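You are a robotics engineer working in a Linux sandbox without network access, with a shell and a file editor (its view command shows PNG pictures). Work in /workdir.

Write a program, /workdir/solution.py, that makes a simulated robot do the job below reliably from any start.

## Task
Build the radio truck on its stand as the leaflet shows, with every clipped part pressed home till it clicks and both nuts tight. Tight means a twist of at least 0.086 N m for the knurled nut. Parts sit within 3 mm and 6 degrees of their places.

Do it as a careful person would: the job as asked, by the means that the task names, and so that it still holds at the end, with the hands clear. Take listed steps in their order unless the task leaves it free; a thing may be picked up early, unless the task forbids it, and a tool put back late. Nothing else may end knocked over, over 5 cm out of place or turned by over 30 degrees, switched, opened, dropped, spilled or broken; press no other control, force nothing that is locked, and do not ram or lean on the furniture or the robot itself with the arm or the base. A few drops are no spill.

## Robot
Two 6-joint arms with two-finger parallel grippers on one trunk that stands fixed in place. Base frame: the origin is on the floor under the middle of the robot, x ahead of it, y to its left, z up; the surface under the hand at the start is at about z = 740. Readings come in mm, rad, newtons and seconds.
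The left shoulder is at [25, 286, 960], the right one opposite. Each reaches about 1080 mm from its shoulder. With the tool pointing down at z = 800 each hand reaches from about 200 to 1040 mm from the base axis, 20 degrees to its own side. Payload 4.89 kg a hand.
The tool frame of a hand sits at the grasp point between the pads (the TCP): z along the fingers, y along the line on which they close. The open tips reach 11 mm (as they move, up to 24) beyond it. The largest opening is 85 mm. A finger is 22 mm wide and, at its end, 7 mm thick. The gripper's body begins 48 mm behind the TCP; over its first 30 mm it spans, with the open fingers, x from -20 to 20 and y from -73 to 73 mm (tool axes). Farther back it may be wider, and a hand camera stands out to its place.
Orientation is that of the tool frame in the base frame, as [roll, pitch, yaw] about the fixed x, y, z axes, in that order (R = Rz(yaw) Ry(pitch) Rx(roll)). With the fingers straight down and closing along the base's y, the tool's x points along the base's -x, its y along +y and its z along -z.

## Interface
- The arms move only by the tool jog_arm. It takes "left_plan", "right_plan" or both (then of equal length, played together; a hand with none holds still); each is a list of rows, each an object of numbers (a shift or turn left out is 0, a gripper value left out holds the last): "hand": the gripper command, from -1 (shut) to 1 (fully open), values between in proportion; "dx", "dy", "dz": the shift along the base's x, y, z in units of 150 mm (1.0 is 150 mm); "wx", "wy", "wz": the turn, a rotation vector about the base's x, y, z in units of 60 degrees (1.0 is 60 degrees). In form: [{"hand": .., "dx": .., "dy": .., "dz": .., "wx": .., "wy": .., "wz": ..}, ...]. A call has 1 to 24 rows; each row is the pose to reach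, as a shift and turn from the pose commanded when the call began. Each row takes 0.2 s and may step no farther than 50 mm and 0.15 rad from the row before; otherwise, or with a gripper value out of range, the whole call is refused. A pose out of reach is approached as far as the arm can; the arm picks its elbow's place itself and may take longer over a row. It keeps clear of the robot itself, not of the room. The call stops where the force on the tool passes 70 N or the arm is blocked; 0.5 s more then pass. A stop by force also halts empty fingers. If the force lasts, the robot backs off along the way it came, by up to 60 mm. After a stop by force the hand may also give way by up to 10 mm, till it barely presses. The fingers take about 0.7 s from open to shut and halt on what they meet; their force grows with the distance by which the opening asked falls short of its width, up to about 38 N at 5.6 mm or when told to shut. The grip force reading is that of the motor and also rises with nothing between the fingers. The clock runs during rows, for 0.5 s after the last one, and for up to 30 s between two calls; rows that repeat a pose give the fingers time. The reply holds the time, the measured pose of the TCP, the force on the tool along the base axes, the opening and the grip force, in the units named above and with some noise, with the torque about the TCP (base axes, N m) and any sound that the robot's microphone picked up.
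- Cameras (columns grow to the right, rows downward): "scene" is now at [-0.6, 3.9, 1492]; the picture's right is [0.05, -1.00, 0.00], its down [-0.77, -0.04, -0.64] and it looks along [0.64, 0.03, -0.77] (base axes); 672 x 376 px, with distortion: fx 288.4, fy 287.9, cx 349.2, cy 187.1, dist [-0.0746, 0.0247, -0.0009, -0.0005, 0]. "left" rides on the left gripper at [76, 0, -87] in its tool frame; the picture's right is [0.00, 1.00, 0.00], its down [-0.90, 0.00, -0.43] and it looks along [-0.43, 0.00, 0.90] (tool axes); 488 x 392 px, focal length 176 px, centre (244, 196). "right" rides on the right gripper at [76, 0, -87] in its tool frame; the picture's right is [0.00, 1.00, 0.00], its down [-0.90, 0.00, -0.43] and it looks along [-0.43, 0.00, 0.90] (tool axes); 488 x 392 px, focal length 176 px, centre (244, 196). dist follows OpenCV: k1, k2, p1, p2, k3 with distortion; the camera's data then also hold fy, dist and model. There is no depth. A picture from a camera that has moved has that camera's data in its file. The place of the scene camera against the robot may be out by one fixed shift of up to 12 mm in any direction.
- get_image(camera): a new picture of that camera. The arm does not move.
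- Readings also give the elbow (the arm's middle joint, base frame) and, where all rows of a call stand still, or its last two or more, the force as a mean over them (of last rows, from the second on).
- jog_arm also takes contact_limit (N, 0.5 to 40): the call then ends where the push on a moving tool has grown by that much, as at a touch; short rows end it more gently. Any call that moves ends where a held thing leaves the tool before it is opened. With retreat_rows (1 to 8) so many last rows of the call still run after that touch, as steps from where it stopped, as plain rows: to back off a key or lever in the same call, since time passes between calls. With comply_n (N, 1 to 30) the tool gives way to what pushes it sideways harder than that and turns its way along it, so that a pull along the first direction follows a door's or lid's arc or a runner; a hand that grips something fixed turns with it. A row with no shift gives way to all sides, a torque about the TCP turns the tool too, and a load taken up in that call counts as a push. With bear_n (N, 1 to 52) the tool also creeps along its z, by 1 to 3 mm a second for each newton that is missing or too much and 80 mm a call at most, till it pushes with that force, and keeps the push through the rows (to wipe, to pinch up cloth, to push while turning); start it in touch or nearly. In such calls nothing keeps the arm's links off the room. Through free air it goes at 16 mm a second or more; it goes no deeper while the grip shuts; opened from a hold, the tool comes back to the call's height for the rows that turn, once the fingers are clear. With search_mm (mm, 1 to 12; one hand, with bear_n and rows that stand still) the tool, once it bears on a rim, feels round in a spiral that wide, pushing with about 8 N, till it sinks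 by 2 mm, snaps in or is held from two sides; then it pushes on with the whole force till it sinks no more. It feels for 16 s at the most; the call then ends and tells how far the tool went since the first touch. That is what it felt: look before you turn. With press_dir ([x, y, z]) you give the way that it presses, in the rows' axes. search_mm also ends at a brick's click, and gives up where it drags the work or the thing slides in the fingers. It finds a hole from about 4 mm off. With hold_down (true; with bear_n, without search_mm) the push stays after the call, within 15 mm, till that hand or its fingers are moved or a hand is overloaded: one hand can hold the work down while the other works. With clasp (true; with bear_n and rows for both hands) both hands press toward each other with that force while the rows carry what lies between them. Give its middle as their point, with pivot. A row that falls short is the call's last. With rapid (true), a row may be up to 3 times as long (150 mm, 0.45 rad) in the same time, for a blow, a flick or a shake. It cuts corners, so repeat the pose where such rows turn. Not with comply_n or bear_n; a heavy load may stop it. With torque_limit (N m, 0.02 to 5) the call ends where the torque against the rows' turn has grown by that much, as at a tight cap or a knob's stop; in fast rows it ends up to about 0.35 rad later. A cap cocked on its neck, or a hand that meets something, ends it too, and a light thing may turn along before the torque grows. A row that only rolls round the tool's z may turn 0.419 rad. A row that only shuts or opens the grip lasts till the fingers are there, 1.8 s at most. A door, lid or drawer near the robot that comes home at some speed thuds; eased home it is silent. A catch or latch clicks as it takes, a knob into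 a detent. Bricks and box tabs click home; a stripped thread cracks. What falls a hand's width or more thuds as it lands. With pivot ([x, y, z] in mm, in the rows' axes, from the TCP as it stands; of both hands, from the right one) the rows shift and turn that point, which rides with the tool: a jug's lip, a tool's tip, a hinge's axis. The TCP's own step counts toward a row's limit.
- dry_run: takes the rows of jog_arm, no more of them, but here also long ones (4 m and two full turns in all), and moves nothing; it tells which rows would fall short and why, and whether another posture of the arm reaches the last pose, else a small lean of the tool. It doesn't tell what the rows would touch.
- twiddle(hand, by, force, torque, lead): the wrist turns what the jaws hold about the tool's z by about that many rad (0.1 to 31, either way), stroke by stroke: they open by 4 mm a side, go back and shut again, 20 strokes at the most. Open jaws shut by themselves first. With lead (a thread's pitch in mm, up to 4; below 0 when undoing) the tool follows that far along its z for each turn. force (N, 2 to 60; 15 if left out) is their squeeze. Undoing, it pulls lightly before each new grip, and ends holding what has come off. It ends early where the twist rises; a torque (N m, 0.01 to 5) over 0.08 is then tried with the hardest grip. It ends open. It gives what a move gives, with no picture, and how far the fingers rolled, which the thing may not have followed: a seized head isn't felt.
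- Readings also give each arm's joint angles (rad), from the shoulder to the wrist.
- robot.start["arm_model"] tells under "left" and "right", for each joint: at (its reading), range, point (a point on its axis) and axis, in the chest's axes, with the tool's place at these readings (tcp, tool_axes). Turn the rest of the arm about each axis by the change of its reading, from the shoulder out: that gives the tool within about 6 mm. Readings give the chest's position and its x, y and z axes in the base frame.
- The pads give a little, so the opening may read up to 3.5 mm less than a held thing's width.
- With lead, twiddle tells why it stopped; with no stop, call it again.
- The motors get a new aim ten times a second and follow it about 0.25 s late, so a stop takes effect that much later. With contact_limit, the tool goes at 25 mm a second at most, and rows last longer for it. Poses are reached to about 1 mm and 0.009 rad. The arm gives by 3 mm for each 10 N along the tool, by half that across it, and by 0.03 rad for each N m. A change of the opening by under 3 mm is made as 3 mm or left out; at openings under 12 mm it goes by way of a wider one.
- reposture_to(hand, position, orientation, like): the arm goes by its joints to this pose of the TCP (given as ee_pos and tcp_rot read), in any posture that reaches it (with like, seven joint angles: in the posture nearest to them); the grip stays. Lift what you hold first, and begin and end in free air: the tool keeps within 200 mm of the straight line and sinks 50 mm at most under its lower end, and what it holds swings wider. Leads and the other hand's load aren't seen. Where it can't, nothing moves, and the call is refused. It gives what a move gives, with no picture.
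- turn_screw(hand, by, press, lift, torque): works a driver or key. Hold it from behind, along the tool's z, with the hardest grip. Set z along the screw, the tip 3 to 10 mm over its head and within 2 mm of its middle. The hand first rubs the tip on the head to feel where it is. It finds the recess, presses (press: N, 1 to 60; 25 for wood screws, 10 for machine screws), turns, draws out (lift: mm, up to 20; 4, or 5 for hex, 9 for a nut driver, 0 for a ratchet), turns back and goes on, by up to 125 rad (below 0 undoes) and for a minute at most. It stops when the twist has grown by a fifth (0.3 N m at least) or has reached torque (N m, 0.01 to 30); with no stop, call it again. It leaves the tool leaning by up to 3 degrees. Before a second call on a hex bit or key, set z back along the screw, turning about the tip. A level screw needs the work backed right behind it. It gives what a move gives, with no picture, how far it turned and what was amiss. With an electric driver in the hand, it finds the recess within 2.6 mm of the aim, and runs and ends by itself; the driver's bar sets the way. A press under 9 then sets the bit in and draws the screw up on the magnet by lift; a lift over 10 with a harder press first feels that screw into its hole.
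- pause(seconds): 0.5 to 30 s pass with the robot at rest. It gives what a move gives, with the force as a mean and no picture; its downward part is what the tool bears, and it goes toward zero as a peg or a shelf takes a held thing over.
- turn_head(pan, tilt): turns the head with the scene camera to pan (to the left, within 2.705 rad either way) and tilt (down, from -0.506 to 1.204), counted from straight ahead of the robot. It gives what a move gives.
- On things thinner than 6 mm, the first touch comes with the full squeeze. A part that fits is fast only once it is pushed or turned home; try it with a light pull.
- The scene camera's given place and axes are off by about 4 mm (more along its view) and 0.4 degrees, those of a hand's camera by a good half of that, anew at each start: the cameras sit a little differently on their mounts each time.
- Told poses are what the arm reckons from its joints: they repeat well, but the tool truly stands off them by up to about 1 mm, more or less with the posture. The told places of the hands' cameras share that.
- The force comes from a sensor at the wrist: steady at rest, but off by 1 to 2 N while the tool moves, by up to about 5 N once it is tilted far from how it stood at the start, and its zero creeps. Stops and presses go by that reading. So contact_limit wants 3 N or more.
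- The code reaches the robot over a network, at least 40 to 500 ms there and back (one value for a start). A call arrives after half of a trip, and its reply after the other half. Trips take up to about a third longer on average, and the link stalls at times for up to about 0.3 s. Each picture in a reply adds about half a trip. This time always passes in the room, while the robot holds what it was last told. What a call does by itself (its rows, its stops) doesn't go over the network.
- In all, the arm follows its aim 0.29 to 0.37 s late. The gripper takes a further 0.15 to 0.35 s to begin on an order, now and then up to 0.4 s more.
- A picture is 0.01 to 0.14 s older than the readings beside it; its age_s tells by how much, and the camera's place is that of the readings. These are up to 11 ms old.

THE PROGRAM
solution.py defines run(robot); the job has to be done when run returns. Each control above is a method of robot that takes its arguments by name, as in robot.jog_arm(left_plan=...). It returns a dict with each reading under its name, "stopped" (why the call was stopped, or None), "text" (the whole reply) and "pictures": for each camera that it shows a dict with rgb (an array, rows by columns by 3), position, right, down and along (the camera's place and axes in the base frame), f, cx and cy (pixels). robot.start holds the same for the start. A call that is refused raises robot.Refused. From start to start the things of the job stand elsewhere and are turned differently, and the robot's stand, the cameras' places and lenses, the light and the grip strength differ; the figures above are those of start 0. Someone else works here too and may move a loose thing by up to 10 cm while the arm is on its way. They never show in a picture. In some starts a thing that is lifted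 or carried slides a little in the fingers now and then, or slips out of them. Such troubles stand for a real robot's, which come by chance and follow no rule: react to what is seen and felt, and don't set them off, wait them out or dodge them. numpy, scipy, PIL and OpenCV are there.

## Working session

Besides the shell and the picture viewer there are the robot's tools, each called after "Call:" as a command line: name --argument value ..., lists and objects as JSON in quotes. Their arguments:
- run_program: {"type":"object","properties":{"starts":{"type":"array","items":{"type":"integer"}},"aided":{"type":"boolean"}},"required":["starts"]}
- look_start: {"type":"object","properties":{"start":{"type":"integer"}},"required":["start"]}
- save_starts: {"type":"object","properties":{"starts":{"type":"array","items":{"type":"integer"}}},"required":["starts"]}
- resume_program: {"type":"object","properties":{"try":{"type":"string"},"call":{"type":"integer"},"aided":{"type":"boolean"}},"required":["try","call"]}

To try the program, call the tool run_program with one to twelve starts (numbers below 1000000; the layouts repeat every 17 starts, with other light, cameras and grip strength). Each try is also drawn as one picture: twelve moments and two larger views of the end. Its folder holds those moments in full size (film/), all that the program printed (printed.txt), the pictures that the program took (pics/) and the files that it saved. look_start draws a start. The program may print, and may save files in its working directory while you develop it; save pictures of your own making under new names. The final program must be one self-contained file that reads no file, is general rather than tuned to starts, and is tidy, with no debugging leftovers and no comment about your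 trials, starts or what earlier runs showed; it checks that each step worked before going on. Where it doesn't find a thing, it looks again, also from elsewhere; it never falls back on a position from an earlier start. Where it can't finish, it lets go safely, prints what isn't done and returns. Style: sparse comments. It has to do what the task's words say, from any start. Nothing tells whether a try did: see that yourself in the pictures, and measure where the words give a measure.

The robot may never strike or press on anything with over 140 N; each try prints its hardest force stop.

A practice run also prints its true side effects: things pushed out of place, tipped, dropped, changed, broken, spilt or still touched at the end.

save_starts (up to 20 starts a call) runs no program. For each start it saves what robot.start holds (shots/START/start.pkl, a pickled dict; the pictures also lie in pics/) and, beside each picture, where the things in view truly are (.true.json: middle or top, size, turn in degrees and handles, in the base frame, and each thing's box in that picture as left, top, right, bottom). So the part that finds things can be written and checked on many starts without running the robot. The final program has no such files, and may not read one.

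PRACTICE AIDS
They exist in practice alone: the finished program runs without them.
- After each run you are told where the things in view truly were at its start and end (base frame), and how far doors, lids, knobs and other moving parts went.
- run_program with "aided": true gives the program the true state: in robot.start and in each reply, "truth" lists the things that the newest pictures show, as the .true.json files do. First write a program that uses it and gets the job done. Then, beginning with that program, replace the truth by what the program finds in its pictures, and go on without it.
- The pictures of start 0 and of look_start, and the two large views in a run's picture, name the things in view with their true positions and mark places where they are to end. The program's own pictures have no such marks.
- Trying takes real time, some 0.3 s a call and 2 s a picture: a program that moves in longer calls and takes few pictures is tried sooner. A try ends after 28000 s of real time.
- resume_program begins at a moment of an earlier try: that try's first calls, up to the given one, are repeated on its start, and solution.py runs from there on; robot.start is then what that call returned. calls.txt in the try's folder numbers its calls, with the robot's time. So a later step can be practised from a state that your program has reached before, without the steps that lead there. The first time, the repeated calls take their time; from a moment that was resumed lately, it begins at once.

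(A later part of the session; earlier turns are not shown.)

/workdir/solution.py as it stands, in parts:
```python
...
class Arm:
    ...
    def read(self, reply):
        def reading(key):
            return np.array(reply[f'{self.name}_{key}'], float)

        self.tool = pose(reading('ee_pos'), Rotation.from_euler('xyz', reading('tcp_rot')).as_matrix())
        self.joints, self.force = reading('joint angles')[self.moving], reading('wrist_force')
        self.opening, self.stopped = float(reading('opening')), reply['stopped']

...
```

View /workdir/v/a.png

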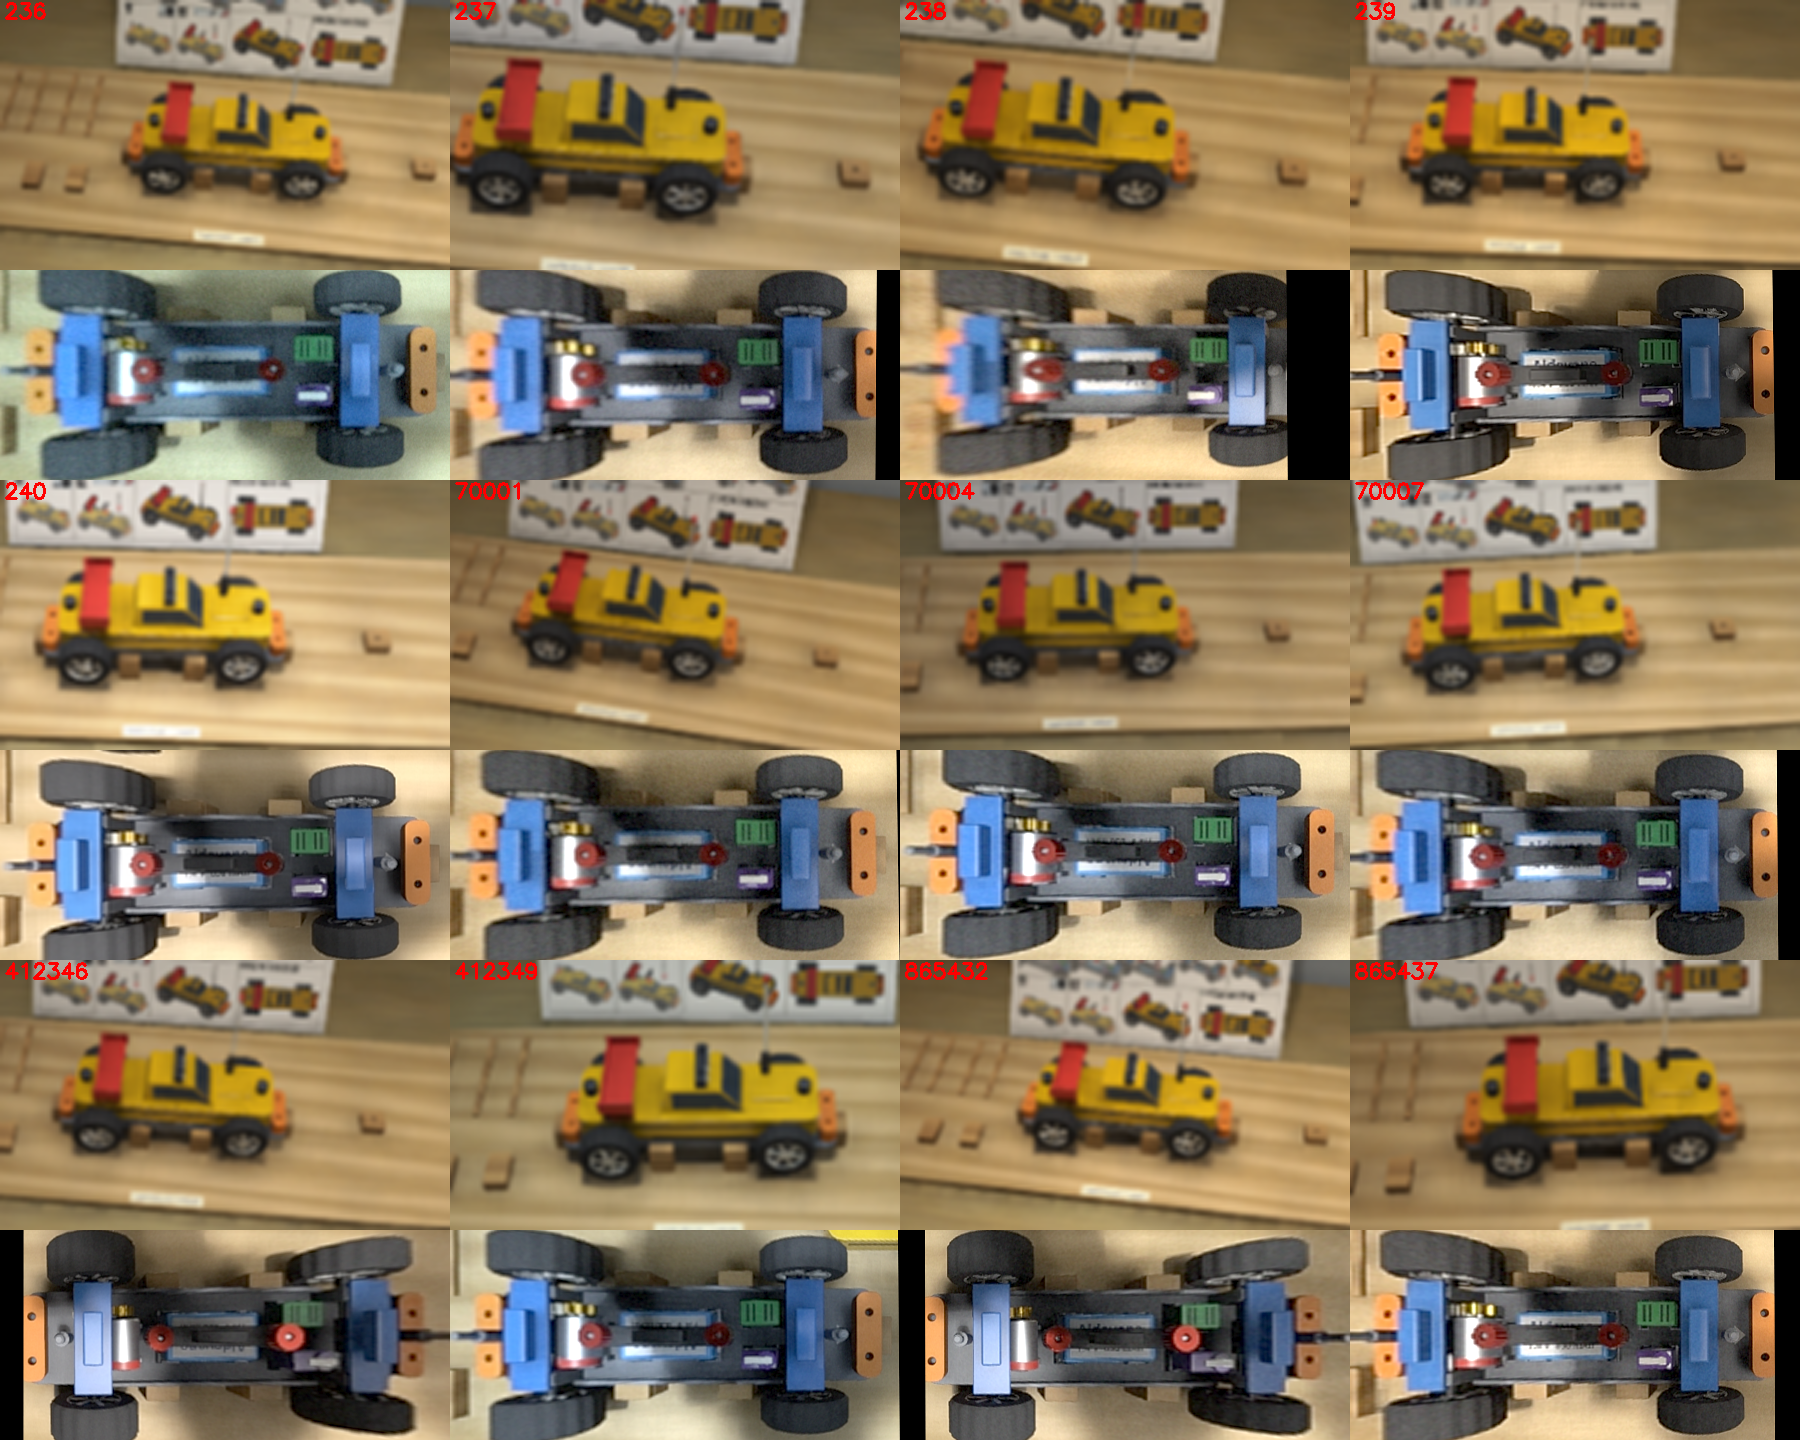

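```bash
cd /workdir && cmp solution.py /tmp/solution_049.py && echo same && python3 -c "import ast;ast.parse(open('solution.py').read());print('parses')" && wc -l solution.py && grep -nE "open\(|pickle|truth|imwrite|np\.load|np\.save" solution.py | head
```

```text
same
parses
2101 solution.py
1814:    def lay_open(self, thing):
2002:        self.lay_open(thing)
2010:            return self.lay_open(cluttering[0])
2016:        self.lay_open(thing)
```

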